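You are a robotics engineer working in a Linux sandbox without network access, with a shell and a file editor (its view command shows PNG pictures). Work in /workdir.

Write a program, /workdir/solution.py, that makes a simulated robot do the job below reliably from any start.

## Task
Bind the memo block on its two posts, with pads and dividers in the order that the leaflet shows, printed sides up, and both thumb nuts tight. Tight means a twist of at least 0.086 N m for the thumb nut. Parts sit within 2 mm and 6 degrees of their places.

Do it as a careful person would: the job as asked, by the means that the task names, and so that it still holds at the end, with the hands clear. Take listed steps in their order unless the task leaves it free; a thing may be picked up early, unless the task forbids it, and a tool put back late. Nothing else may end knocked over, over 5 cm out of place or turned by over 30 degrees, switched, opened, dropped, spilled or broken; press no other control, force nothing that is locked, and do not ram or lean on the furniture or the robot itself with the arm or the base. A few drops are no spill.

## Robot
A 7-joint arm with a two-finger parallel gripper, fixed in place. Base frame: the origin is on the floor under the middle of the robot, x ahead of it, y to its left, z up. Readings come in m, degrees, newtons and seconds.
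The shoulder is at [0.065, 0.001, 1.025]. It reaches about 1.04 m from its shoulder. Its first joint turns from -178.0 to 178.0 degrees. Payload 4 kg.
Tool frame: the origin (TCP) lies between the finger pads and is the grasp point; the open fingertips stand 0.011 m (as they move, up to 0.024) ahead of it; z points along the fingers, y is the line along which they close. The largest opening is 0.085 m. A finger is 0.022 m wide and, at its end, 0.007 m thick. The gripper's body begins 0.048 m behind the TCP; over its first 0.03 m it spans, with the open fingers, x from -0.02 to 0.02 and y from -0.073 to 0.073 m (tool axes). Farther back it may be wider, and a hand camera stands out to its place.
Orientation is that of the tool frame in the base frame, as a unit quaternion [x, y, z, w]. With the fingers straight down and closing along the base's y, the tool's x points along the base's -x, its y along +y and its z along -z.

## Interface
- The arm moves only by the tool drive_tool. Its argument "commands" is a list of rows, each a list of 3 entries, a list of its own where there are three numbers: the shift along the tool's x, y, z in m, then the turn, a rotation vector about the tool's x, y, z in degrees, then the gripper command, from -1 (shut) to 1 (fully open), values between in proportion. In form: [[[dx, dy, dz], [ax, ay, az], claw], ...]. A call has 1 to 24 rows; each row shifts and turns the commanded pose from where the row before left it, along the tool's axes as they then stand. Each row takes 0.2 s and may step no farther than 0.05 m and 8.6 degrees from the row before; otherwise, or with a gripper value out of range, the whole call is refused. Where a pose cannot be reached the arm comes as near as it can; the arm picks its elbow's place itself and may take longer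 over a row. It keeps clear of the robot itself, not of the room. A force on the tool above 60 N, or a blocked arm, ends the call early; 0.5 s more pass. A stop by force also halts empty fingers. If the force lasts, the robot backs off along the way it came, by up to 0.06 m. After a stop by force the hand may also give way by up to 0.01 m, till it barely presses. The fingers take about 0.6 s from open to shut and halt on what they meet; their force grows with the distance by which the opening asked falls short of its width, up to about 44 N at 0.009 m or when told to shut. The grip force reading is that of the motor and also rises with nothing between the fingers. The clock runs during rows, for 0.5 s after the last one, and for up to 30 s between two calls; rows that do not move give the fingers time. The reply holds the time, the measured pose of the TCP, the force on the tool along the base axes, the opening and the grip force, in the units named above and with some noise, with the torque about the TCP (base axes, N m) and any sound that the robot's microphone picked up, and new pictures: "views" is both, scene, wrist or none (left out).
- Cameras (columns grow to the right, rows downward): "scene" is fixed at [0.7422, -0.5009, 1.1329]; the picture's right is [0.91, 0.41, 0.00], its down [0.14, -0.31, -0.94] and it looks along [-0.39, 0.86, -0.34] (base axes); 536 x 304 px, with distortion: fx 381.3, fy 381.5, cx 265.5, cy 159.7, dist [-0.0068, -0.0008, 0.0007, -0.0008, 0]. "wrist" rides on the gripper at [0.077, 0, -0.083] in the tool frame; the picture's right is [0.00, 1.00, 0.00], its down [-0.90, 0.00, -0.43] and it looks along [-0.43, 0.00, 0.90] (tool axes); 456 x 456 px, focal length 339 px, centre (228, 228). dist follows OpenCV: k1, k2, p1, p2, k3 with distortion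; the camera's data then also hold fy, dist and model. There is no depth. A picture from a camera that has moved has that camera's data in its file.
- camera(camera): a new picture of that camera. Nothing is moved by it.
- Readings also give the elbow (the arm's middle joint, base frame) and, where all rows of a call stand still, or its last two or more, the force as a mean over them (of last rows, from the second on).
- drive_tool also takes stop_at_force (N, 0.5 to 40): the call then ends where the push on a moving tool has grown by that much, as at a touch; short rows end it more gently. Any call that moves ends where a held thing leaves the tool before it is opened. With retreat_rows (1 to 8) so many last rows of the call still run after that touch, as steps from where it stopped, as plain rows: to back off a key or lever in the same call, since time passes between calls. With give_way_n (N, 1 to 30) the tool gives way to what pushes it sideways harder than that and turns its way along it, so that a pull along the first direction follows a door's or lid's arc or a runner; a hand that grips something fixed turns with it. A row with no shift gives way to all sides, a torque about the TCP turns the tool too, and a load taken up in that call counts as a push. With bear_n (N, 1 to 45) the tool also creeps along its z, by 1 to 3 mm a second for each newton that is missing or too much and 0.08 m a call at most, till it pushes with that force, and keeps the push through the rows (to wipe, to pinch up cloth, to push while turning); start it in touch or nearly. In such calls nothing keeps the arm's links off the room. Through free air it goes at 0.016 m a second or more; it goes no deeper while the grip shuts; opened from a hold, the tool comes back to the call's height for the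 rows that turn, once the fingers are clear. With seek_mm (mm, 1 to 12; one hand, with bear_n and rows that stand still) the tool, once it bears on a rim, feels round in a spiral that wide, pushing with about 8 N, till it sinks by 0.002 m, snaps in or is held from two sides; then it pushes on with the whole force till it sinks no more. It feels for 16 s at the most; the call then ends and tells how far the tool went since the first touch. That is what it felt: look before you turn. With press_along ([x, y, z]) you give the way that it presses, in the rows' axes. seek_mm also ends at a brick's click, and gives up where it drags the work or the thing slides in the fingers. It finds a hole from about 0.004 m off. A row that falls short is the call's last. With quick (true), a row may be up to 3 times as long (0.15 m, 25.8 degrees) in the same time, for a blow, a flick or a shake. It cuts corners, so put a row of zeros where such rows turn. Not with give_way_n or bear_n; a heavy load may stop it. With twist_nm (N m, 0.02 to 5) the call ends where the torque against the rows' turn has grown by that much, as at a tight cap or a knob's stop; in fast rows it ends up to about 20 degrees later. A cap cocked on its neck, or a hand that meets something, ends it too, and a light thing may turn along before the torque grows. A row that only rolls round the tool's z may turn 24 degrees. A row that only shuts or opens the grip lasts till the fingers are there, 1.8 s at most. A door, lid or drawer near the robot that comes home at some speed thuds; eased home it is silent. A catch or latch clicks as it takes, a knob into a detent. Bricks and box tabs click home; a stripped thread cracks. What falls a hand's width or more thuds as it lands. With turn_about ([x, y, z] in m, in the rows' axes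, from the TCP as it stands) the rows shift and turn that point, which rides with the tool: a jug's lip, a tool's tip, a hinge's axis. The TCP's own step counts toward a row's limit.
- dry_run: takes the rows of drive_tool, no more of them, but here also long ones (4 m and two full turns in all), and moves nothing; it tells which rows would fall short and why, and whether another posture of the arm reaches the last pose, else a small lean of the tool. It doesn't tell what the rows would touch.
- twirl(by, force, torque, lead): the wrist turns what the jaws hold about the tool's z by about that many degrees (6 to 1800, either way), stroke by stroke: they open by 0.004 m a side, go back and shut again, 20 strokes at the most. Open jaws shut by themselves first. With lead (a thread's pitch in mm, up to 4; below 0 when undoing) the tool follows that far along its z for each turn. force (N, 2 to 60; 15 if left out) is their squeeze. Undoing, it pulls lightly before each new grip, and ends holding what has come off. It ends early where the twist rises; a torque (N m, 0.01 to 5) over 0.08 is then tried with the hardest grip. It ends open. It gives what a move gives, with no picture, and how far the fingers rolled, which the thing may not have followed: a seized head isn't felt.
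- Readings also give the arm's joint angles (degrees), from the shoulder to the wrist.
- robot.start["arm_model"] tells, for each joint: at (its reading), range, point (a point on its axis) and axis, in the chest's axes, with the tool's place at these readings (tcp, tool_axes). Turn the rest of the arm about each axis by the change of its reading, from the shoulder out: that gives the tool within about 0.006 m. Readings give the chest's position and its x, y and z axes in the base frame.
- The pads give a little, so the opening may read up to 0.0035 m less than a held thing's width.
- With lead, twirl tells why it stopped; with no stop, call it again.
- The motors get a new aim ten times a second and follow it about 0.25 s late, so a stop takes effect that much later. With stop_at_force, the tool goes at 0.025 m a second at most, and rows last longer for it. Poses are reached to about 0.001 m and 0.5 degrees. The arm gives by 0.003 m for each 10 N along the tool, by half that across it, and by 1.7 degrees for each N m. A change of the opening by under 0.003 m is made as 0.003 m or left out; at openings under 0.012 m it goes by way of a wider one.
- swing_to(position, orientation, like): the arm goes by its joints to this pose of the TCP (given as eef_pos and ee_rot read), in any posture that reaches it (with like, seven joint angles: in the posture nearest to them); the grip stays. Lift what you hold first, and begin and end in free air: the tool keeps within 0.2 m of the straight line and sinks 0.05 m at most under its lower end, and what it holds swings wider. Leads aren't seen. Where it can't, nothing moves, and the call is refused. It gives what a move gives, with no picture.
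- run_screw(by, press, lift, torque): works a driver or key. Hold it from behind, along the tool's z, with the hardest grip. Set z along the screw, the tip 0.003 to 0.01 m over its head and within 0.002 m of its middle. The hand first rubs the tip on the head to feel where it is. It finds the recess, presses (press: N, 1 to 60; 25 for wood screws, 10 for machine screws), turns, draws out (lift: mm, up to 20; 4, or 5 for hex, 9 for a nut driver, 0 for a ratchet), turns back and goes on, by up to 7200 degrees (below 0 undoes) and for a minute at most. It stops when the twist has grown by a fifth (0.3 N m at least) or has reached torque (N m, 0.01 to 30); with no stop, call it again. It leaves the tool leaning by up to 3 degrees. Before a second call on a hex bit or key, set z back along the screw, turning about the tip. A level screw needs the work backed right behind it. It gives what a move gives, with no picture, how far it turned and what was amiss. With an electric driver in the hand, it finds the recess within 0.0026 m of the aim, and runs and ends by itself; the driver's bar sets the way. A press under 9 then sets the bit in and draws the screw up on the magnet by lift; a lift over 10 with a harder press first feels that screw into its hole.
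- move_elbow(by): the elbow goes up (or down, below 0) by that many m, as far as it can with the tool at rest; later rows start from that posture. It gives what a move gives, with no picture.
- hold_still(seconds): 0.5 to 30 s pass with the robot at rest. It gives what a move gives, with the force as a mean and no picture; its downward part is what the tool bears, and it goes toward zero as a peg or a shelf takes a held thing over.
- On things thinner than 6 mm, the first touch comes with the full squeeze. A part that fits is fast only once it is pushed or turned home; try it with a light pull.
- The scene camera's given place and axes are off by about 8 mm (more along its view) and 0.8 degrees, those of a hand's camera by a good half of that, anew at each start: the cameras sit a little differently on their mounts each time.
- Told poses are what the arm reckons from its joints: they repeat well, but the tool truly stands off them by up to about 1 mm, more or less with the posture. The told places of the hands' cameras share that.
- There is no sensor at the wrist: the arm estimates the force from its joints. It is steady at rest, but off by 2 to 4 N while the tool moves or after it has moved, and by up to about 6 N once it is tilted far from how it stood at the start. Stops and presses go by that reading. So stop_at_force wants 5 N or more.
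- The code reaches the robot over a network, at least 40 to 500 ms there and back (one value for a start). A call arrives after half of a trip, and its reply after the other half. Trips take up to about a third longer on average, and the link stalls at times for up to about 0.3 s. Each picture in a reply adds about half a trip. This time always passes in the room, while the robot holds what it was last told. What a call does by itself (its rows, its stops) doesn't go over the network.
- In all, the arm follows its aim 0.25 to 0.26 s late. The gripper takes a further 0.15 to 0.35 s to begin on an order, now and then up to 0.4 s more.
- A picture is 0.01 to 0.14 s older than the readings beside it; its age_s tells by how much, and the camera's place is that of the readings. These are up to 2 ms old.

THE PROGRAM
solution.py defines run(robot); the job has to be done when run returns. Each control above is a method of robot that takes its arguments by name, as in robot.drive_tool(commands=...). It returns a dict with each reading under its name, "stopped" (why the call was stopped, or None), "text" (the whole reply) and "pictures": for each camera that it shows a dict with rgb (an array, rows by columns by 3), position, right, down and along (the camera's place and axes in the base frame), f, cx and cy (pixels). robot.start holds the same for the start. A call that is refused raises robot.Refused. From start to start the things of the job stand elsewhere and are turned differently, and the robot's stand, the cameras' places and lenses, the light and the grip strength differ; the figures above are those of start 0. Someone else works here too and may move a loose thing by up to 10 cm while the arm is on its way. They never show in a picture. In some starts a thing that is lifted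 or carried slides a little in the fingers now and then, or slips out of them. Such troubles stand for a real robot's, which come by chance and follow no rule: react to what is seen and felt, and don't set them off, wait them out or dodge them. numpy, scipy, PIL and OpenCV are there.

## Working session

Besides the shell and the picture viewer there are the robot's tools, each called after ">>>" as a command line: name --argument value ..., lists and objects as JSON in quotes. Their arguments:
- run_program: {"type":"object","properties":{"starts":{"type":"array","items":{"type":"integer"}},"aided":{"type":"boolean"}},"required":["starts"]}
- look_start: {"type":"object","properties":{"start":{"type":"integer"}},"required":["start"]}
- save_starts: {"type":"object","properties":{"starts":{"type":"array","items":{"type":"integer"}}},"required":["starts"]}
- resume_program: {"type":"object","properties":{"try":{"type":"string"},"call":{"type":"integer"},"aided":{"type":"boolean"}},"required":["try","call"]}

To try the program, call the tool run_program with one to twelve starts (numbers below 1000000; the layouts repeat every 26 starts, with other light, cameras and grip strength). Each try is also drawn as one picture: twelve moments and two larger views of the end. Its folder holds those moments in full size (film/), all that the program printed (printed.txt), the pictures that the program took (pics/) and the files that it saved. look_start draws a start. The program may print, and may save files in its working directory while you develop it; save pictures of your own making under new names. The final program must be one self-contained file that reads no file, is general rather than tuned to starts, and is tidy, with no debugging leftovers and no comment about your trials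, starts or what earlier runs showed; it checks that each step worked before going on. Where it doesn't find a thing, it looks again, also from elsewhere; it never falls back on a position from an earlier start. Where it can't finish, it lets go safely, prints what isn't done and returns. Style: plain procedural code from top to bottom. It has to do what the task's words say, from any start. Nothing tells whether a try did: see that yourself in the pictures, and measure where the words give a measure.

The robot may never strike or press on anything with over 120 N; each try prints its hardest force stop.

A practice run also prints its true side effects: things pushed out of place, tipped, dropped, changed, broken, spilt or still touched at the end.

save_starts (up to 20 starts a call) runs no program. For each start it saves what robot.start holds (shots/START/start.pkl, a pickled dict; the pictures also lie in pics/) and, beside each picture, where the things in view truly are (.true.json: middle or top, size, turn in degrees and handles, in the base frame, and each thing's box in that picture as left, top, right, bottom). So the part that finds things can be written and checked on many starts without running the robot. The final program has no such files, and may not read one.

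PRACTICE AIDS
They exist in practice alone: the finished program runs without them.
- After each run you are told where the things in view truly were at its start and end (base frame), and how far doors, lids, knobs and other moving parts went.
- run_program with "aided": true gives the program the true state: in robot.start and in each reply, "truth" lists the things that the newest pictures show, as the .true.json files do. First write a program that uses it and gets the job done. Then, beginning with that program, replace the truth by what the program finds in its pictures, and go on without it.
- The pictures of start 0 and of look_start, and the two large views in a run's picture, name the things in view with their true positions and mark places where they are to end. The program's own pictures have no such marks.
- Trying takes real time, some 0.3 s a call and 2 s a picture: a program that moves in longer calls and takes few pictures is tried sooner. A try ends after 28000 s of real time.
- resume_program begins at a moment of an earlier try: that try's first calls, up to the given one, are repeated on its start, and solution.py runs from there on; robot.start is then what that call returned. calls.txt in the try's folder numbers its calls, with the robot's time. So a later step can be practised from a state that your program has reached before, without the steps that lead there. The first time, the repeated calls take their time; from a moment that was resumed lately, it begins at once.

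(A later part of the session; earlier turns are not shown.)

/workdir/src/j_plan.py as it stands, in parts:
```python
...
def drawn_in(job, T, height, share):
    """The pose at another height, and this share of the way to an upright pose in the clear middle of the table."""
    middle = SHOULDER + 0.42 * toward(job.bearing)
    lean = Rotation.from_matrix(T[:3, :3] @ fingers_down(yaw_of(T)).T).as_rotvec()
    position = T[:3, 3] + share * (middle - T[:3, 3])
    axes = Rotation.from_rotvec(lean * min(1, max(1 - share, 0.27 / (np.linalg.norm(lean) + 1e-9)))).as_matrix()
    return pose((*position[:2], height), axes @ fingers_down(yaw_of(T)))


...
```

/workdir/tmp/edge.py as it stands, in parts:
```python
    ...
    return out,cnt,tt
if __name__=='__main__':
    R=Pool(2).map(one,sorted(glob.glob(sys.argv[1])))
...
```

>>> run_program --starts '[193,197,198,199,200,201,202,203,204,205,206,207]'

```text
start 193: the program ran to its end; ended at 1218 s after 637 calls; force stops 0; side effects: none; picture: runs/055_start193/film.png
truly, at the start (base frame, m): memo block base middle [0.586, 0.048, 0.773], turned -146.0 degrees; blue paper pad middle [0.398, 0.246, 0.757], turned 27.0 degrees; purple tab divider middle [0.622, -0.155, 0.754], turned -91.0 degrees; green paper pad middle [0.419, 0.479, 0.751], turned 94.0 degrees; teal tab divider middle [0.603, 0.236, 0.754], turned -100.0 degrees; yellow paper pad middle [0.433, 0.001, 0.742], turned 60.0 degrees; red tab divider middle [0.421, 0.267, 0.754], turned -100.0 degrees; orange paper pad middle [0.592, 0.217, 0.757], turned 52.0 degrees; white tab divider middle [0.619, -0.305, 0.754], turned -91.0 degrees; pink paper pad middle [0.559, 0.455, 0.754], turned 74.0 degrees; floral memo cover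 middle [0.574, -0.131, 0.753], turned 29.0 degrees; brass binding strip middle [0.439, -0.301, 0.754], turned -91.0 degrees; thumb nut middle [0.473, -0.408, 0.746], turned 40.0 degrees; thumb nut middle [0.445, -0.102, 0.752], turned -135.0 degrees; memo block leaflet middle [0.809, 0.008, 0.873], turned -89.0 degrees; cover board middle [0.533, -0.228, 0.746], turned -91.0 degrees
truly, at the end (base frame, m): memo block base middle [0.587, 0.046, 0.773], turned -147.0 degrees; blue paper pad middle [0.587, 0.044, 0.768], turned -147.0 degrees; purple tab divider middle [0.586, 0.048, 0.771], turned -147.0 degrees; green paper pad middle [0.587, 0.043, 0.774], turned -146.0 degrees; teal tab divider middle [0.586, 0.047, 0.777], turned -147.0 degrees; yellow paper pad middle [0.587, 0.044, 0.78], turned -147.0 degrees; red tab divider middle [0.586, 0.047, 0.783], turned -147.0 degrees; orange paper pad middle [0.588, 0.043, 0.786], turned -147.0 degrees; white tab divider middle [0.586, 0.047, 0.789], turned -147.0 degrees; pink paper pad middle [0.587, 0.044, 0.792], turned -147.0 degrees; floral memo cover middle [0.588, 0.044, 0.796], turned -147.0 degrees; brass binding strip middle [0.597, 0.03, 0.798], turned 33.0 degrees; thumb nut middle [0.627, 0.049, 0.806], turned 62.0 degrees; thumb nut middle [0.567, 0.01, 0.806], turned -161.0 degrees; memo block leaflet middle [0.809, 0.008, 0.873], turned -89.0 degrees
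Lost from the fingers, to be picked up again: red

start 197: the program ran to its end; ended at 1500 s after 669 calls; force stops 0; side effects: none; picture: runs/055_start197/film.png
truly, at the start (base frame, m): memo block base middle [0.37, 0.389, 0.773], turned 14.0 degrees; blue paper pad middle [0.275, 0.303, 0.742], turned 137.0 degrees; purple tab divider middle [0.64, 0.257, 0.754], turned -46.0 degrees; green paper pad middle [0.177, 0.696, 0.755], turned 124.0 degrees; teal tab divider middle [0.326, 0.569, 0.754], turned -44.0 degrees; yellow paper pad middle [0.738, 0.105, 0.754], turned 140.0 degrees; red tab divider middle [0.196, 0.439, 0.754], turned -45.0 degrees; orange paper pad middle [0.282, 0.806, 0.742], turned -140.0 degrees; white tab divider middle [0.745, 0.15, 0.754], turned -46.0 degrees; pink paper pad middle [0.332, 0.664, 0.751], turned 71.0 degrees; floral memo cover middle [0.701, 0.002, 0.75], turned -83.0 degrees; brass binding strip middle [0.617, 0.024, 0.754], turned -46.0 degrees; thumb nut middle [0.481, 0.281, 0.746], turned -110.0 degrees; thumb nut middle [0.42, 0.276, 0.746], turned 163.0 degrees; pad board middle [0.211, 0.56, 0.746], turned -45.0 degrees
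truly, at the end (base frame, m): memo block base middle [0.369, 0.389, 0.773], turned 14.0 degrees; blue paper pad middle [0.369, 0.391, 0.768], turned 13.0 degrees; purple tab divider middle [0.37, 0.388, 0.771], turned 14.0 degrees; green paper pad middle [0.369, 0.392, 0.774], turned 14.0 degrees; teal tab divider middle [0.37, 0.388, 0.777], turned 13.0 degrees; yellow paper pad middle [0.369, 0.392, 0.78], turned 14.0 degrees; red tab divider middle [0.37, 0.388, 0.783], turned 14.0 degrees; orange paper pad middle [0.369, 0.392, 0.786], turned 14.0 degrees; white tab divider middle [0.37, 0.387, 0.789], turned 14.0 degrees; pink paper pad middle [0.369, 0.391, 0.792], turned 14.0 degrees; floral memo cover middle [0.368, 0.392, 0.796], turned 14.0 degrees; brass binding strip middle [0.365, 0.408, 0.798], turned 14.0 degrees; thumb nut middle [0.4, 0.416, 0.806], turned -143.0 degrees; thumb nut middle [0.33, 0.399, 0.806], turned 144.0 degrees; memo block leaflet middle [0.607, 0.526, 0.873], turned -45.0 degrees

start 198: the program ran to its end; ended at 1300 s after 637 calls; force stops 0; side effects: none; picture: runs/055_start198/film.png
truly, at the start (base frame, m): memo block base middle [0.399, 0.408, 0.773], turned -64.0 degrees; blue paper pad middle [0.237, 0.513, 0.755], turned 155.0 degrees; purple tab divider middle [0.618, 0.288, 0.754], turned -49.0 degrees; green paper pad middle [0.073, 0.509, 0.753], turned -2.0 degrees; teal tab divider middle [0.28, 0.617, 0.754], turned -45.0 degrees; yellow paper pad middle [0.748, 0.178, 0.757], turned -123.0 degrees; red tab divider middle [0.152, 0.486, 0.754], turned -44.0 degrees; orange paper pad middle [0.29, 0.606, 0.757], turned -42.0 degrees; white tab divider middle [0.716, 0.175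, 0.754], turned -49.0 degrees; pink paper pad middle [0.084, 0.701, 0.755], turned 138.0 degrees; floral memo cover middle [0.538, 0.083, 0.755], turned -129.0 degrees; brass binding strip middle [0.58, 0.057, 0.754], turned -49.0 degrees; thumb nut middle [0.647, 0.119, 0.752], turned -91.0 degrees; thumb nut middle [0.512, 0.423, 0.746], turned -5.0 degrees; pad board middle [0.165, 0.607, 0.746], turned -45.0 degrees; memo block leaflet middle [0.576, 0.567, 0.873], turned -43.0 degrees
truly, at the end (base frame, m): memo block base middle [0.4, 0.41, 0.773], turned -65.0 degrees; blue paper pad middle [0.402, 0.411, 0.768], turned -65.0 degrees; purple tab divider middle [0.399, 0.409, 0.771], turned -65.0 degrees; green paper pad middle [0.402, 0.411, 0.774], turned -65.0 degrees; teal tab divider middle [0.398, 0.409, 0.777], turned -65.0 degrees; yellow paper pad middle [0.402, 0.41, 0.78], turned -64.0 degrees; red tab divider middle [0.399, 0.409, 0.783], turned -64.0 degrees; orange paper pad middle [0.402, 0.41, 0.786], turned -65.0 degrees; white tab divider middle [0.399, 0.409, 0.789], turned -65.0 degrees; pink paper pad middle [0.402, 0.41, 0.792], turned -65.0 degrees; floral memo cover middle [0.402, 0.41, 0.796], turned -65.0 degrees; brass binding strip middle [0.417, 0.418, 0.798], turned 116.0 degrees; thumb nut middle [0.433, 0.385, 0.806], turned -92.0 degrees; thumb nut middle [0.402, 0.45, 0.806], turned 23.0 degrees

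start 199: the program ran to its end; ended at 1323 s after 704 calls; force stops 0; side effects: none; picture: runs/055_start199/film.png
truly, at the start (base frame, m): memo block base middle [0.417, 0.334, 0.773], turned 52.0 degrees; blue paper pad middle [0.219, 0.465, 0.755], turned 176.0 degrees; purple tab divider middle [0.58, 0.269, 0.754], turned -41.0 degrees; green paper pad middle [0.032, 0.584, 0.755], turned -71.0 degrees; teal tab divider middle [0.284, 0.61, 0.754], turned -48.0 degrees; yellow paper pad middle [0.461, 0.101, 0.751], turned -17.0 degrees; red tab divider middle [0.148, 0.487, 0.754], turned -48.0 degrees; orange paper pad middle [0.263, 0.656, 0.757], turned 29.0 degrees; white tab divider middle [0.693, 0.171, 0.754], turned -41.0 degrees; pink paper pad middle [0.247, 0.762, 0.749], turned -128.0 degrees; floral memo cover middle [0.595, 0.051, 0.754], turned 154.0 degrees; brass binding strip middle [0.575, 0.034, 0.754], turned -41.0 degrees; thumb nut middle [0.447, 0.489, 0.746], turned -164.0 degrees; thumb nut middle [0.33, 0.243, 0.746], turned -116.0 degrees; pad board middle [0.169, 0.607, 0.746], turned -48.0 degrees
truly, at the end (base frame, m): memo block base middle [0.415, 0.334, 0.773], turned 52.0 degrees; blue paper pad middle [0.414, 0.336, 0.768], turned 52.0 degrees; purple tab divider middle [0.417, 0.333, 0.771], turned 53.0 degrees; green paper pad middle [0.413, 0.335, 0.774], turned 52.0 degrees; teal tab divider middle [0.416, 0.332, 0.777], turned 52.0 degrees; yellow paper pad middle [0.413, 0.335, 0.78], turned 53.0 degrees; red tab divider middle [0.417, 0.332, 0.783], turned 52.0 degrees; orange paper pad middle [0.413, 0.335, 0.786], turned 52.0 degrees; white tab divider middle [0.417, 0.333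, 0.789], turned 52.0 degrees; pink paper pad middle [0.413, 0.335, 0.792], turned 52.0 degrees; floral memo cover middle [0.413, 0.335, 0.796], turned 52.0 degrees; brass binding strip middle [0.401, 0.346, 0.798], turned 52.0 degrees; thumb nut middle [0.378, 0.317, 0.806], turned 113.0 degrees; thumb nut middle [0.422, 0.374, 0.806], turned -138.0 degrees; memo block leaflet middle [0.567, 0.567, 0.873], turned -45.0 degrees

start 200: the program ran to its end; ended at 1491 s after 728 calls; force stops 0; side effects: none; picture: runs/055_start200/film.png
truly, at the start (base frame, m): memo block base middle [0.441, 0.471, 0.773], turned -62.0 degrees; blue paper pad middle [0.274, 0.561, 0.753], turned 121.0 degrees; purple tab divider middle [0.594, 0.37, 0.754], turned -49.0 degrees; green paper pad middle [0.017, 0.635, 0.752], turned 120.0 degrees; teal tab divider middle [0.293, 0.675, 0.754], turned -43.0 degrees; yellow paper pad middle [0.402, 0.266, 0.75], turned 179.0 degrees; red tab divider middle [0.167, 0.54, 0.757], turned -43.0 degrees; orange paper pad middle [0.146, 0.516, 0.754], turned -146.0 degrees; white tab divider middle [0.691, 0.255, 0.754], turned -49.0 degrees; pink paper pad middle [0.08, 0.726, 0.755], turned 156.0 degrees; floral memo cover middle [0.684, 0.235, 0.756], turned 53.0 degrees; brass binding strip middle [0.554, 0.139, 0.754], turned -49.0 degrees; thumb nut middle [0.539, 0.084, 0.749], turned 32.0 degrees; thumb nut middle [0.604, 0.038, 0.746], turned -105.0 degrees; cover board middle [0.576, 0.255, 0.746], turned -49.0 degrees
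truly, at the end (base frame, m): memo block base middle [0.443, 0.471, 0.773], turned -62.0 degrees; blue paper pad middle [0.445, 0.472, 0.768], turned -63.0 degrees; purple tab divider middle [0.441, 0.47, 0.771], turned -62.0 degrees; green paper pad middle [0.445, 0.471, 0.774], turned -63.0 degrees; teal tab divider middle [0.44, 0.47, 0.777], turned -62.0 degrees; yellow paper pad middle [0.444, 0.471, 0.78], turned -62.0 degrees; red tab divider middle [0.441, 0.469, 0.783], turned -63.0 degrees; orange paper pad middle [0.444, 0.471, 0.786], turned -62.0 degrees; white tab divider middle [0.441, 0.47, 0.789], turned -62.0 degrees; pink paper pad middle [0.444, 0.472, 0.792], turned -63.0 degrees; floral memo cover middle [0.444, 0.472, 0.796], turned -62.0 degrees; brass binding strip middle [0.459, 0.479, 0.798], turned 118.0 degrees; thumb nut middle [0.476, 0.448, 0.806], turned 26.0 degrees; thumb nut middle [0.443, 0.511, 0.806], turned -92.0 degrees
Lost from the fingers, to be picked up again: nut
Lost from the fingers, to be picked up again: nut
Lost from the fingers, to be picked up again: nut

start 201: the program ran to its end; ended at 1290 s after 702 calls; force stops 0; side effects: none; picture: runs/055_start201/film.png
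truly, at the start (base frame, m): memo block base middle [0.411, 0.363, 0.773], turned -75.0 degrees; blue paper pad middle [0.286, 0.508, 0.754], turned -88.0 degrees; purple tab divider middle [0.568, 0.243, 0.754], turned -46.0 degrees; green paper pad middle [0.068, 0.449, 0.753], turned 111.0 degrees; teal tab divider middle [0.246, 0.573, 0.754], turned -49.0 degrees; yellow paper pad middle [0.477, 0.046, 0.753], turned 53.0 degrees; red tab divider middle [0.106, 0.452, 0.758], turned -49.0 degrees; orange paper pad middle [0.207, 0.667, 0.754], turned -105.0 degrees; white tab divider middle [0.672, 0.135, 0.754], turned -46.0 degrees; pink paper pad middle [0.22, 0.33, 0.742], turned 111.0 degrees; floral memo cover middle [0.68, 0.058, 0.754], turned -35.0 degrees; brass binding strip middle [0.542, 0.01, 0.754], turned -46.0 degrees; thumb nut middle [0.734, 0.264, 0.746], turned 128.0 degrees; thumb nut middle [0.382, 0.07, 0.746], turned 37.0 degrees; cover board middle [0.556, 0.128, 0.746], turned -46.0 degrees; memo block leaflet middle [0.572, 0.503, 0.873], turned -44.0 degrees
truly, at the end (base frame, m): memo block base middle [0.413, 0.364, 0.773], turned -76.0 degrees; blue paper pad middle [0.414, 0.364, 0.768], turned -76.0 degrees; purple tab divider middle [0.411, 0.363, 0.771], turned -75.0 degrees; green paper pad middle [0.414, 0.364, 0.774], turned -76.0 degrees; teal tab divider middle [0.41, 0.363, 0.777], turned -76.0 degrees; yellow paper pad middle [0.414, 0.364, 0.78], turned -76.0 degrees; red tab divider middle [0.411, 0.363, 0.783], turned -75.0 degrees; orange paper pad middle [0.414, 0.364, 0.786], turned -75.0 degrees; white tab divider middle [0.411, 0.363, 0.789], turned -75.0 degrees; pink paper pad middle [0.415, 0.364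, 0.792], turned -75.0 degrees; floral memo cover middle [0.414, 0.364, 0.796], turned -75.0 degrees; brass binding strip middle [0.43, 0.369, 0.798], turned 105.0 degrees; thumb nut middle [0.422, 0.403, 0.806], turned 120.0 degrees; thumb nut middle [0.44, 0.333, 0.806], turned 33.0 degrees; memo block leaflet middle [0.572, 0.503, 0.873], turned -44.0 degrees
Lost from the fingers, to be picked up again: green

start 202: the program ran to its end; ended at 1328 s after 712 calls; force stops 0; side effects: none; picture: runs/055_start202/film.png
truly, at the start (base frame, m): memo block base middle [0.542, 0.441, 0.773], turned 72.0 degrees; blue paper pad middle [0.424, 0.552, 0.756], turned 110.0 degrees; purple tab divider middle [0.734, 0.278, 0.754], turned -48.0 degrees; green paper pad middle [0.246, 0.514, 0.757], turned 170.0 degrees; teal tab divider middle [0.417, 0.613, 0.754], turned -44.0 degrees; yellow paper pad middle [0.657, 0.05, 0.753], turned -68.0 degrees; red tab divider middle [0.289, 0.481, 0.754], turned -44.0 degrees; orange paper pad middle [0.4, 0.699, 0.753], turned 47.0 degrees; white tab divider middle [0.834, 0.166, 0.754], turned -48.0 degrees; pink paper pad middle [0.355, 0.414, 0.752], turned 154.0 degrees; floral memo cover middle [0.873, 0.127, 0.756], turned 33.0 degrees; brass binding strip middle [0.7, 0.046, 0.754], turned -48.0 degrees; thumb nut middle [0.573, 0.29, 0.746], turned -7.0 degrees; thumb nut middle [0.443, 0.252, 0.746], turned 164.0 degrees; pad board middle [0.302, 0.602, 0.746], turned -44.0 degrees
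truly, at the end (base frame, m): memo block base middle [0.54, 0.44, 0.773], turned 72.0 degrees; blue paper pad middle [0.538, 0.441, 0.768], turned 73.0 degrees; purple tab divider middle [0.542, 0.439, 0.771], turned 72.0 degrees; green paper pad middle [0.538, 0.441, 0.774], turned 72.0 degrees; teal tab divider middle [0.542, 0.44, 0.777], turned 72.0 degrees; yellow paper pad middle [0.538, 0.441, 0.78], turned 73.0 degrees; red tab divider middle [0.542, 0.439, 0.783], turned 72.0 degrees; orange paper pad middle [0.538, 0.442, 0.786], turned 72.0 degrees; white tab divider middle [0.543, 0.44, 0.789], turned 72.0 degrees; pink paper pad middle [0.539, 0.441, 0.792], turned 73.0 degrees; floral memo cover middle [0.538, 0.441, 0.796], turned 73.0 degrees; brass binding strip middle [0.522, 0.446, 0.798], turned 73.0 degrees; thumb nut middle [0.533, 0.481, 0.806], turned -36.0 degrees; thumb nut middle [0.511, 0.412, 0.806], turned 149.0 degrees

start 203: the program ran to its end; ended at 1457 s after 635 calls; force stops 0; side effects: none; picture: runs/055_start203/film.png
truly, at the start (base frame, m): memo block base middle [0.409, 0.401, 0.773], turned 117.0 degrees; blue paper pad middle [0.135, 0.448, 0.757], turned -119.0 degrees; purple tab divider middle [0.642, 0.247, 0.754], turned -41.0 degrees; green paper pad middle [0.238, 0.351, 0.751], turned 158.0 degrees; teal tab divider middle [0.304, 0.571, 0.754], turned -45.0 degrees; yellow paper pad middle [0.671, 0.056, 0.755], turned 4.0 degrees; red tab divider middle [0.175, 0.441, 0.754], turned -45.0 degrees; orange paper pad middle [0.313, 0.574, 0.757], turned 131.0 degrees; white tab divider middle [0.755, 0.148, 0.754], turned -41.0 degrees; pink paper pad middle [0.009, 0.616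, 0.75], turned 171.0 degrees; floral memo cover middle [0.751, 0.247, 0.745], turned -29.0 degrees; brass binding strip middle [0.635, 0.013, 0.754], turned -41.0 degrees; thumb nut middle [0.498, 0.091, 0.752], turned -75.0 degrees; thumb nut middle [0.384, 0.225, 0.746], turned 159.0 degrees; pad board middle [0.189, 0.562, 0.746], turned -45.0 degrees; memo block leaflet middle [0.613, 0.528, 0.873], turned -47.0 degrees
truly, at the end (base frame, m): memo block base middle [0.408, 0.399, 0.773], turned 117.0 degrees; blue paper pad middle [0.405, 0.398, 0.768], turned 118.0 degrees; purple tab divider middle [0.41, 0.399, 0.771], turned 118.0 degrees; green paper pad middle [0.405, 0.397, 0.774], turned 117.0 degrees; teal tab divider middle [0.41, 0.399, 0.777], turned 117.0 degrees; yellow paper pad middle [0.406, 0.398, 0.78], turned 118.0 degrees; red tab divider middle [0.409, 0.4, 0.783], turned 118.0 degrees; orange paper pad middle [0.406, 0.397, 0.786], turned 117.0 degrees; white tab divider middle [0.409, 0.399, 0.789], turned 117.0 degrees; pink paper pad middle [0.406, 0.397, 0.792], turned 117.0 degrees; floral memo cover middle [0.406, 0.397, 0.796], turned 117.0 degrees; brass binding strip middle [0.39, 0.39, 0.798], turned 118.0 degrees; thumb nut middle [0.374, 0.422, 0.806], turned -60.0 degrees; thumb nut middle [0.407, 0.358, 0.806], turned 139.0 degrees

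start 204: the program ran to its end; ended at 1436 s after 671 calls; force stops 0; side effects: none; picture: runs/055_start204/film.png
truly, at the start (base frame, m): memo block base middle [0.4, 0.423, 0.773], turned 66.0 degrees; blue paper pad middle [0.22, 0.466, 0.756], turned -120.0 degrees; purple tab divider middle [0.64, 0.255, 0.754], turned -45.0 degrees; green paper pad middle [0.03, 0.558, 0.753], turned -176.0 degrees; teal tab divider middle [0.326, 0.569, 0.754], turned -45.0 degrees; yellow paper pad middle [0.699, 0.01, 0.751], turned -48.0 degrees; red tab divider middle [0.196, 0.439, 0.754], turned -45.0 degrees; orange paper pad middle [0.325, 0.664, 0.746], turned 125.0 degrees; white tab divider middle [0.746, 0.149, 0.754], turned -45.0 degrees; pink paper pad middle [0.131, 0.71, 0.75], turned -164.0 degrees; floral memo cover middle [0.825, 0.219, 0.744], turned -155.0 degrees; brass binding strip middle [0.619, 0.022, 0.754], turned -45.0 degrees; thumb nut middle [0.613, -0.076, 0.746], turned 138.0 degrees; thumb nut middle [0.385, 0.276, 0.746], turned -109.0 degrees; pad board middle [0.211, 0.56, 0.746], turned -45.0 degrees
truly, at the end (base frame, m): memo block base middle [0.399, 0.424, 0.773], turned 66.0 degrees; blue paper pad middle [0.397, 0.424, 0.768], turned 66.0 degrees; purple tab divider middle [0.401, 0.423, 0.771], turned 66.0 degrees; green paper pad middle [0.397, 0.425, 0.774], turned 66.0 degrees; teal tab divider middle [0.401, 0.424, 0.777], turned 66.0 degrees; yellow paper pad middle [0.397, 0.425, 0.78], turned 66.0 degrees; red tab divider middle [0.401, 0.423, 0.783], turned 66.0 degrees; orange paper pad middle [0.397, 0.425, 0.786], turned 66.0 degrees; white tab divider middle [0.4, 0.423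, 0.789], turned 66.0 degrees; pink paper pad middle [0.397, 0.425, 0.792], turned 65.0 degrees; floral memo cover middle [0.397, 0.424, 0.796], turned 65.0 degrees; brass binding strip middle [0.383, 0.432, 0.798], turned 65.0 degrees; thumb nut middle [0.397, 0.464, 0.806], turned 164.0 degrees; thumb nut middle [0.367, 0.399, 0.806], turned -128.0 degrees

start 205: the program ran to its end; ended at 1233 s after 664 calls; force stops 0; side effects: none; picture: runs/055_start205/film.png
truly, at the start (base frame, m): memo block base middle [0.458, 0.396, 0.773], turned 29.0 degrees; blue paper pad middle [0.177, 0.398, 0.752], turned -35.0 degrees; purple tab divider middle [0.656, 0.249, 0.754], turned -46.0 degrees; green paper pad middle [0.347, 0.548, 0.757], turned 154.0 degrees; teal tab divider middle [0.326, 0.57, 0.754], turned -45.0 degrees; yellow paper pad middle [0.767, 0.254, 0.75], turned -179.0 degrees; red tab divider middle [0.196, 0.439, 0.754], turned -45.0 degrees; orange paper pad middle [0.245, 0.695, 0.754], turned -22.0 degrees; white tab divider middle [0.76, 0.141, 0.754], turned -46.0 degrees; pink paper pad middle [0.115, 0.557, 0.752], turned 24.0 degrees; floral memo cover middle [0.549, 0.242, 0.751], turned -44.0 degrees; brass binding strip middle [0.63, 0.016, 0.754], turned -46.0 degrees; thumb nut middle [0.573, 0.358, 0.746], turned -94.0 degrees; thumb nut middle [0.321, 0.404, 0.746], turned 111.0 degrees; cover board middle [0.644, 0.134, 0.746], turned -46.0 degrees; memo block leaflet middle [0.584, 0.553, 0.873], turned -44.0 degrees
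truly, at the end (base frame, m): memo block base middle [0.458, 0.396, 0.773], turned 28.0 degrees; blue paper pad middle [0.458, 0.399, 0.768], turned 28.0 degrees; purple tab divider middle [0.46, 0.394, 0.771], turned 28.0 degrees; green paper pad middle [0.457, 0.398, 0.774], turned 28.0 degrees; teal tab divider middle [0.459, 0.395, 0.777], turned 28.0 degrees; yellow paper pad middle [0.457, 0.399, 0.78], turned 28.0 degrees; red tab divider middle [0.46, 0.395, 0.783], turned 28.0 degrees; orange paper pad middle [0.458, 0.399, 0.786], turned 28.0 degrees; white tab divider middle [0.46, 0.395, 0.789], turned 28.0 degrees; pink paper pad middle [0.457, 0.399, 0.792], turned 28.0 degrees; floral memo cover middle [0.457, 0.398, 0.796], turned 28.0 degrees; brass binding strip middle [0.45, 0.413, 0.798], turned 28.0 degrees; thumb nut middle [0.418, 0.396, 0.806], turned -73.0 degrees; thumb nut middle [0.481, 0.43, 0.806], turned 59.0 degrees; memo block leaflet middle [0.584, 0.553, 0.873], turned -44.0 degrees

start 206: the program ran to its end; ended at 1386 s after 685 calls; force stops 0; side effects: none; picture: runs/055_start206/film.png
truly, at the start (base frame, m): memo block base middle [0.409, 0.351, 0.773], turned 64.0 degrees; blue paper pad middle [0.211, 0.375, 0.757], turned 35.0 degrees; purple tab divider middle [0.604, 0.22, 0.754], turned -44.0 degrees; green paper pad middle [0.305, 0.488, 0.757], turned 111.0 degrees; teal tab divider middle [0.283, 0.524, 0.754], turned -45.0 degrees; yellow paper pad middle [0.661, 0.158, 0.757], turned 6.0 degrees; red tab divider middle [0.154, 0.393, 0.754], turned -45.0 degrees; orange paper pad middle [0.267, 0.663, 0.746], turned 15.0 degrees; white tab divider middle [0.711, 0.114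, 0.754], turned -45.0 degrees; pink paper pad middle [0.077, 0.616, 0.753], turned 136.0 degrees; floral memo cover middle [0.772, 0.087, 0.755], turned -155.0 degrees; brass binding strip middle [0.583, -0.013, 0.754], turned -45.0 degrees; thumb nut middle [0.284, 0.217, 0.746], turned -58.0 degrees; thumb nut middle [0.532, -0.085, 0.746], turned 61.0 degrees; pad board middle [0.168, 0.514, 0.746], turned -45.0 degrees
truly, at the end (base frame, m): memo block base middle [0.407, 0.351, 0.773], turned 63.0 degrees; blue paper pad middle [0.405, 0.352, 0.768], turned 63.0 degrees; purple tab divider middle [0.409, 0.35, 0.771], turned 64.0 degrees; green paper pad middle [0.406, 0.352, 0.774], turned 63.0 degrees; teal tab divider middle [0.409, 0.351, 0.777], turned 64.0 degrees; yellow paper pad middle [0.406, 0.352, 0.78], turned 63.0 degrees; red tab divider middle [0.41, 0.35, 0.783], turned 63.0 degrees; orange paper pad middle [0.406, 0.352, 0.786], turned 63.0 degrees; white tab divider middle [0.409, 0.35, 0.789], turned 64.0 degrees; pink paper pad middle [0.405, 0.352, 0.792], turned 63.0 degrees; floral memo cover middle [0.406, 0.352, 0.796], turned 63.0 degrees; brass binding strip middle [0.39, 0.36, 0.798], turned 63.0 degrees; thumb nut middle [0.374, 0.328, 0.806], turned -87.0 degrees; thumb nut middle [0.406, 0.392, 0.806], turned 87.0 degrees; memo block leaflet middle [0.556, 0.511, 0.873], turned -46.0 degrees
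Lost from the fingers, to be picked up again: cover

start 207: the program ran to its end; ended at 1304 s after 676 calls; force stops 0; side effects: none; picture: runs/055_start207/film.png
truly, at the start (base frame, m): memo block base middle [0.472, 0.457, 0.773], turned -19.0 degrees; blue paper pad middle [0.378, 0.306, 0.742], turned 139.0 degrees; purple tab divider middle [0.637, 0.304, 0.754], turned -46.0 degrees; green paper pad middle [0.339, 0.565, 0.757], turned 109.0 degrees; teal tab divider middle [0.35, 0.584, 0.754], turned -46.0 degrees; yellow paper pad middle [0.588, 0.288, 0.754], turned 72.0 degrees; red tab divider middle [0.218, 0.455, 0.754], turned -46.0 degrees; orange paper pad middle [0.26, 0.743, 0.751], turned 159.0 degrees; white tab divider middle [0.742, 0.197, 0.754], turned -46.0 degrees; pink paper pad middle [0.132, 0.681, 0.752], turned -32.0 degrees; floral memo cover middle [0.681, 0.269, 0.756], turned -72.0 degrees; brass binding strip middle [0.614, 0.071, 0.754], turned -46.0 degrees; thumb nut middle [0.528, 0.104, 0.752], turned -161.0 degrees; thumb nut middle [0.877, 0.259, 0.746], turned 40.0 degrees; pad board middle [0.234, 0.576, 0.746], turned -46.0 degrees
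truly, at the end (base frame, m): memo block base middle [0.473, 0.459, 0.773], turned -20.0 degrees; blue paper pad middle [0.474, 0.461, 0.768], turned -20.0 degrees; purple tab divider middle [0.473, 0.457, 0.771], turned -20.0 degrees; green paper pad middle [0.474, 0.461, 0.774], turned -20.0 degrees; teal tab divider middle [0.473, 0.456, 0.777], turned -20.0 degrees; yellow paper pad middle [0.474, 0.46, 0.78], turned -20.0 degrees; red tab divider middle [0.473, 0.457, 0.783], turned -19.0 degrees; orange paper pad middle [0.475, 0.461, 0.786], turned -20.0 degrees; white tab divider middle [0.473, 0.456, 0.789], turned -20.0 degrees; pink paper pad middle [0.475, 0.461, 0.792], turned -20.0 degrees; floral memo cover middle [0.474, 0.46, 0.796], turned -20.0 degrees; brass binding strip middle [0.48, 0.477, 0.798], turned -20.0 degrees; thumb nut middle [0.446, 0.489, 0.806], turned 160.0 degrees; thumb nut middle [0.514, 0.464, 0.806], turned -5.0 degrees
```

```bash
cd /workdir && cat > tmp/seated.py <<'P'
import sys,glob,json,re,os,cv2,numpy as np
def rows(d,base,yaw):
    out=[]
    for f in sorted(glob.glob(d+'/pics/*_wrist.json'),key=lambda f:int(os.path.basename(f).split('_')[0])):
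        p=json.load(open(f)); p=p.get('camera',p) if isinstance(p.get('camera'),dict) else p
        C=np.array(p['position']); R=np.array([p['right'],p['down'],p['along']])
        sight=R.T@(np.array([0,-0.17,1])/np.hypot(1,0.17)); hit=C+0.19*sight
        if np.linalg.norm(hit[:2]-base)<0.008 and 0.755<hit[2]<0.81:
            c,s=np.cos(np.radians(yaw)),np.sin(np.radians(yaw))
            u,v=np.meshgrid(np.linspace(-.075,.075,130),np.linspace(.045,-.045,78))
            P=np.dstack([base[0]+c*u-s*v,base[1]+s*u+c*v,np.full(u.shape,hit[2]+0.003)])
            q=(P-C)@R.T; m=(q[...,:2]/q[...,2:]*p['f']+[p['cx'],p['cy']]).astype(np.float32)
            out.append((round((hit[2]-0.766)/0.003),cv2.remap(cv2.imread(f[:-5]+'.png'),m,None,cv2.INTER_AREA)))
    return out
if __name__=='__main__':
    L=[]
    for a in sys.argv[2:]:
        n,x,y,yaw=a.split(','); d=sorted(glob.glob(f'runs/*_start{n}'))[-1]
        r=[im for _,im in rows(d,np.array([float(x),float(y)]),float(yaw))]; print(n,len(r))
        r=(r+[np.zeros((78,130,3),np.uint8)]*13)[:13]; row=np.hstack(r); cv2.putText(row,n,(2,12),0,0.45,(0,0,255),1); L.append(row)
    cv2.imwrite(sys.argv[1],np.vstack(L))
P
python3 tmp/seated.py tmp/seated055.png 193,0.587,0.047,-147 197,0.369,0.389,14 198,0.4,0.409,-65 199,0.416,0.334,52 200,0.442,0.471,-62 201,0.412,0.364,-76 202,0.541,0.44,72 203,0.408,0.4,117 204,0.399,0.424,66 205,0.458,0.396,28 206,0.408,0.351,63 207,0.473,0.458,-20
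```

```text
193 11
197 12
198 11
199 11
200 11
201 11
202 11
203 11
204 11
205 11
206 12
207 12
```

View /workdir/tmp/seated055.png

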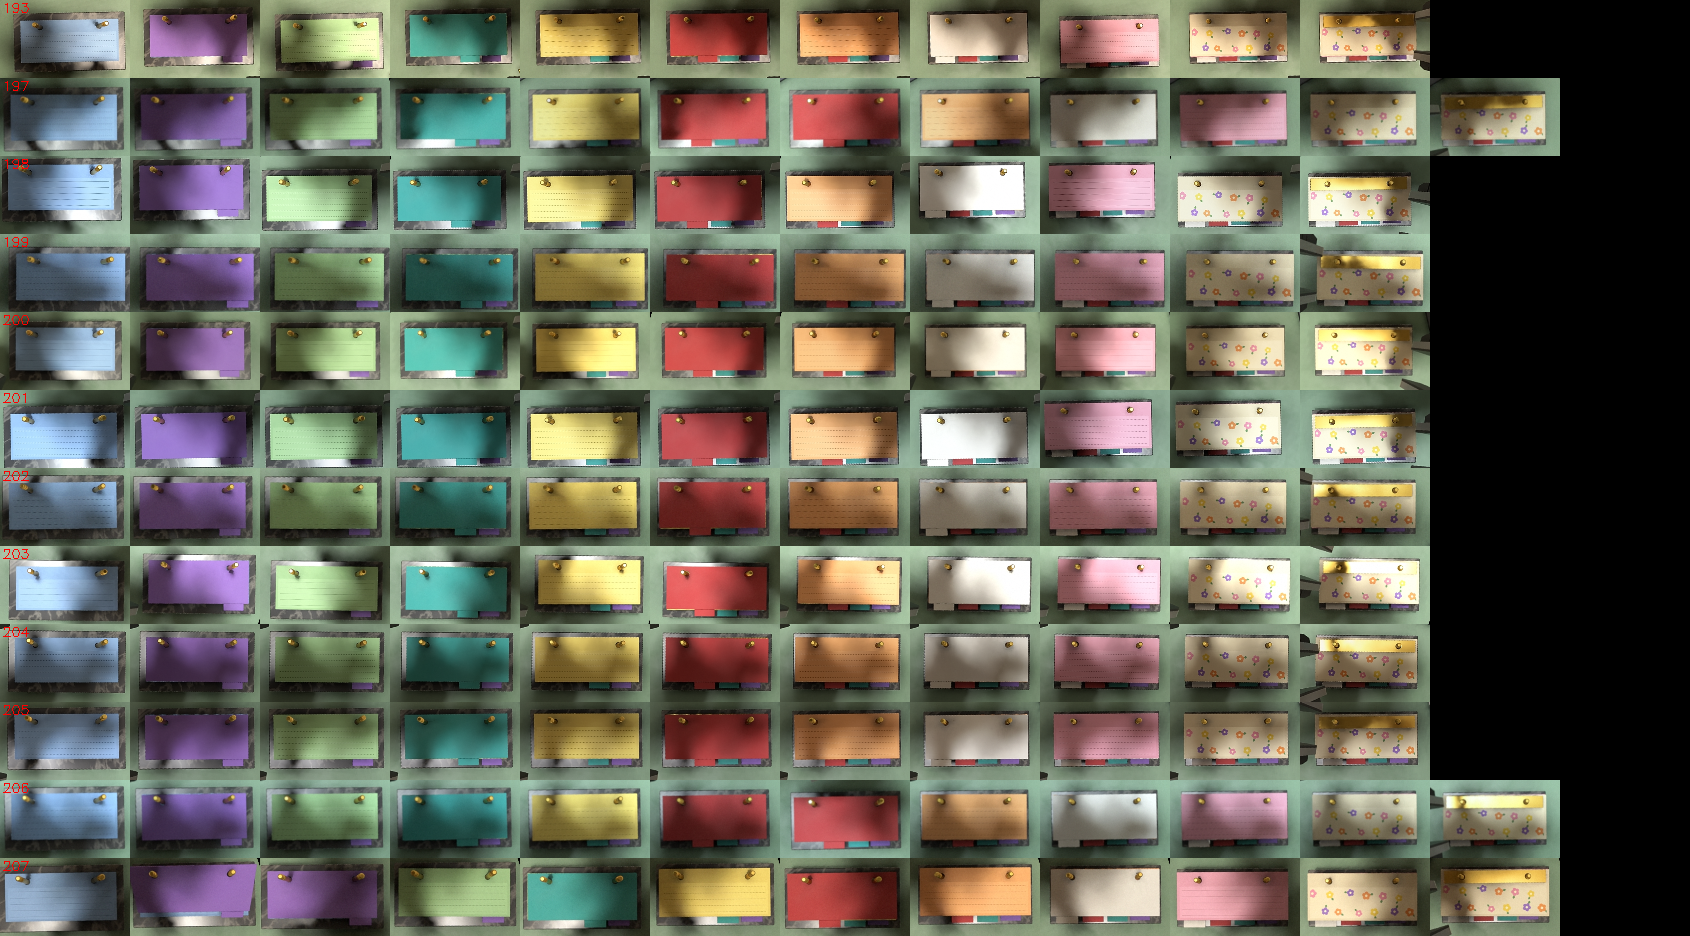

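```bash
cd /workdir && cat > tmp/lines.py <<'P'
import sys,glob,json,os,cv2,numpy as np
def rows(d,base,yaw):
    out={}
    for f in sorted(glob.glob(d+'/pics/*_wrist.json'),key=lambda f:int(os.path.basename(f).split('_')[0])):
        p=json.load(open(f)); p=p.get('camera',p) if isinstance(p.get('camera'),dict) else p
        C=np.array(p['position']); R=np.array([p['right'],p['down'],p['along']])
        sight=R.T@(np.array([0,-0.17,1])/np.hypot(1,0.17)); hit=C+0.19*sight
        if np.linalg.norm(hit[:2]-base)<0.008 and 0.755<hit[2]<0.81:
            c,s=np.cos(np.radians(yaw)),np.sin(np.radians(yaw))
            u,v=np.meshgrid(np.linspace(-.05,.05,200),np.linspace(.02,-.03,100))
            P=np.dstack([base[0]+c*u-s*v,base[1]+s*u+c*v,np.full(u.shape,hit[2]+0.003)])
            q=(P-C)@R.T; m=(q[...,:2]/q[...,2:]*p['f']+[p['cx'],p['cy']]).astype(np.float32)
            im=cv2.remap(cv2.imread(f[:-5]+'.png'),m,None,cv2.INTER_LINEAR); g=cv2.blur(np.log(im+10.).sum(2),(15,1))
            e=np.clip(1+4*(g-cv2.GaussianBlur(g,(0,0),3)),0,1.5)
            out[f]=(hit[2],(np.median(im.reshape(-1,3),0)*e[...,None]).clip(0,255).astype(np.uint8))
    L=[];z=0
    for h,im in out.values():
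        if h-z<0.0012: L[-1]=im
        else: L.append(im)
        z=h
    return L
L=[]
for a in sys.argv[2:]:
    n,x,y,yaw=a.split(','); d=sorted(glob.glob(f'runs/*_start{n}'))[-1]
    r=rows(d,np.array([float(x),float(y)]),float(yaw)); print(n,len(r))
    row=np.hstack(r[0:9:2]); cv2.putText(row,n,(2,12),0,0.45,(0,0,255),1); L.append(row)
cv2.imwrite(sys.argv[1],np.vstack(L))
P
python3 tmp/lines.py tmp/lines055.png 193,0.587,0.047,-147 197,0.369,0.389,14 198,0.4,0.409,-65 199,0.416,0.334,52 200,0.442,0.471,-62 201,0.412,0.364,-76 202,0.541,0.44,72 203,0.408,0.4,117 204,0.399,0.424,66 205,0.458,0.396,28 206,0.408,0.351,63 207,0.473,0.458,-20 | tr '\n' ' '
```

```text
193 11 197 11 198 8 199 9 200 10 201 10 202 11 203 11 204 10 205 9 206 10 207 9 Traceback (most recent call last):
  File "/workdir/tmp/lines.py", line 27, in <module>
    cv2.imwrite(sys.argv[1],np.vstack(L))
                            ~~~~~~~~~^^^
    return _nx.concatenate(arrs, 0, dtype=dtype, casting=casting)
           ~~~~~~~~~~~~~~~^^^^^^^^^^^^^^^^^^^^^^^^^^^^^^^^^^^^^^^
ValueError: all the input array dimensions except for the concatenation axis must match exactly, but along dimension 1, the array at index 0 has size 1000 and the array at index 2 has size 800
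```

View /workdir/tmp/lines055.png

```text
The path /workdir/tmp/lines055.png does not exist. Please provide a valid path.
```

```bash
cd /workdir && python3 - <<'P'
s=open('tmp/lines.py').read()
s=s.replace("if h-z<0.0012: L[-1]=im","tint=lambda a:np.diff(np.log(np.median(a.reshape(-1,3),0)+5.))\n        if L and len(L)<9 and np.linalg.norm(tint(im)-tint(L[-1]))<0.12: L[-1]=im")
open('tmp/lines.py','w').write(s)
P
python3 tmp/lines.py tmp/lines055.png 193,0.587,0.047,-147 197,0.369,0.389,14 198,0.4,0.409,-65 199,0.416,0.334,52 200,0.442,0.471,-62 201,0.412,0.364,-76 202,0.541,0.44,72 203,0.408,0.4,117 204,0.399,0.424,66 205,0.458,0.396,28 206,0.408,0.351,63 207,0.473,0.458,-20 | tr '\n' ' '
```

```text
193 11 197 11 198 11 199 11 200 11 201 11 202 11 203 11 204 11 205 11 206 11 207 11 
```

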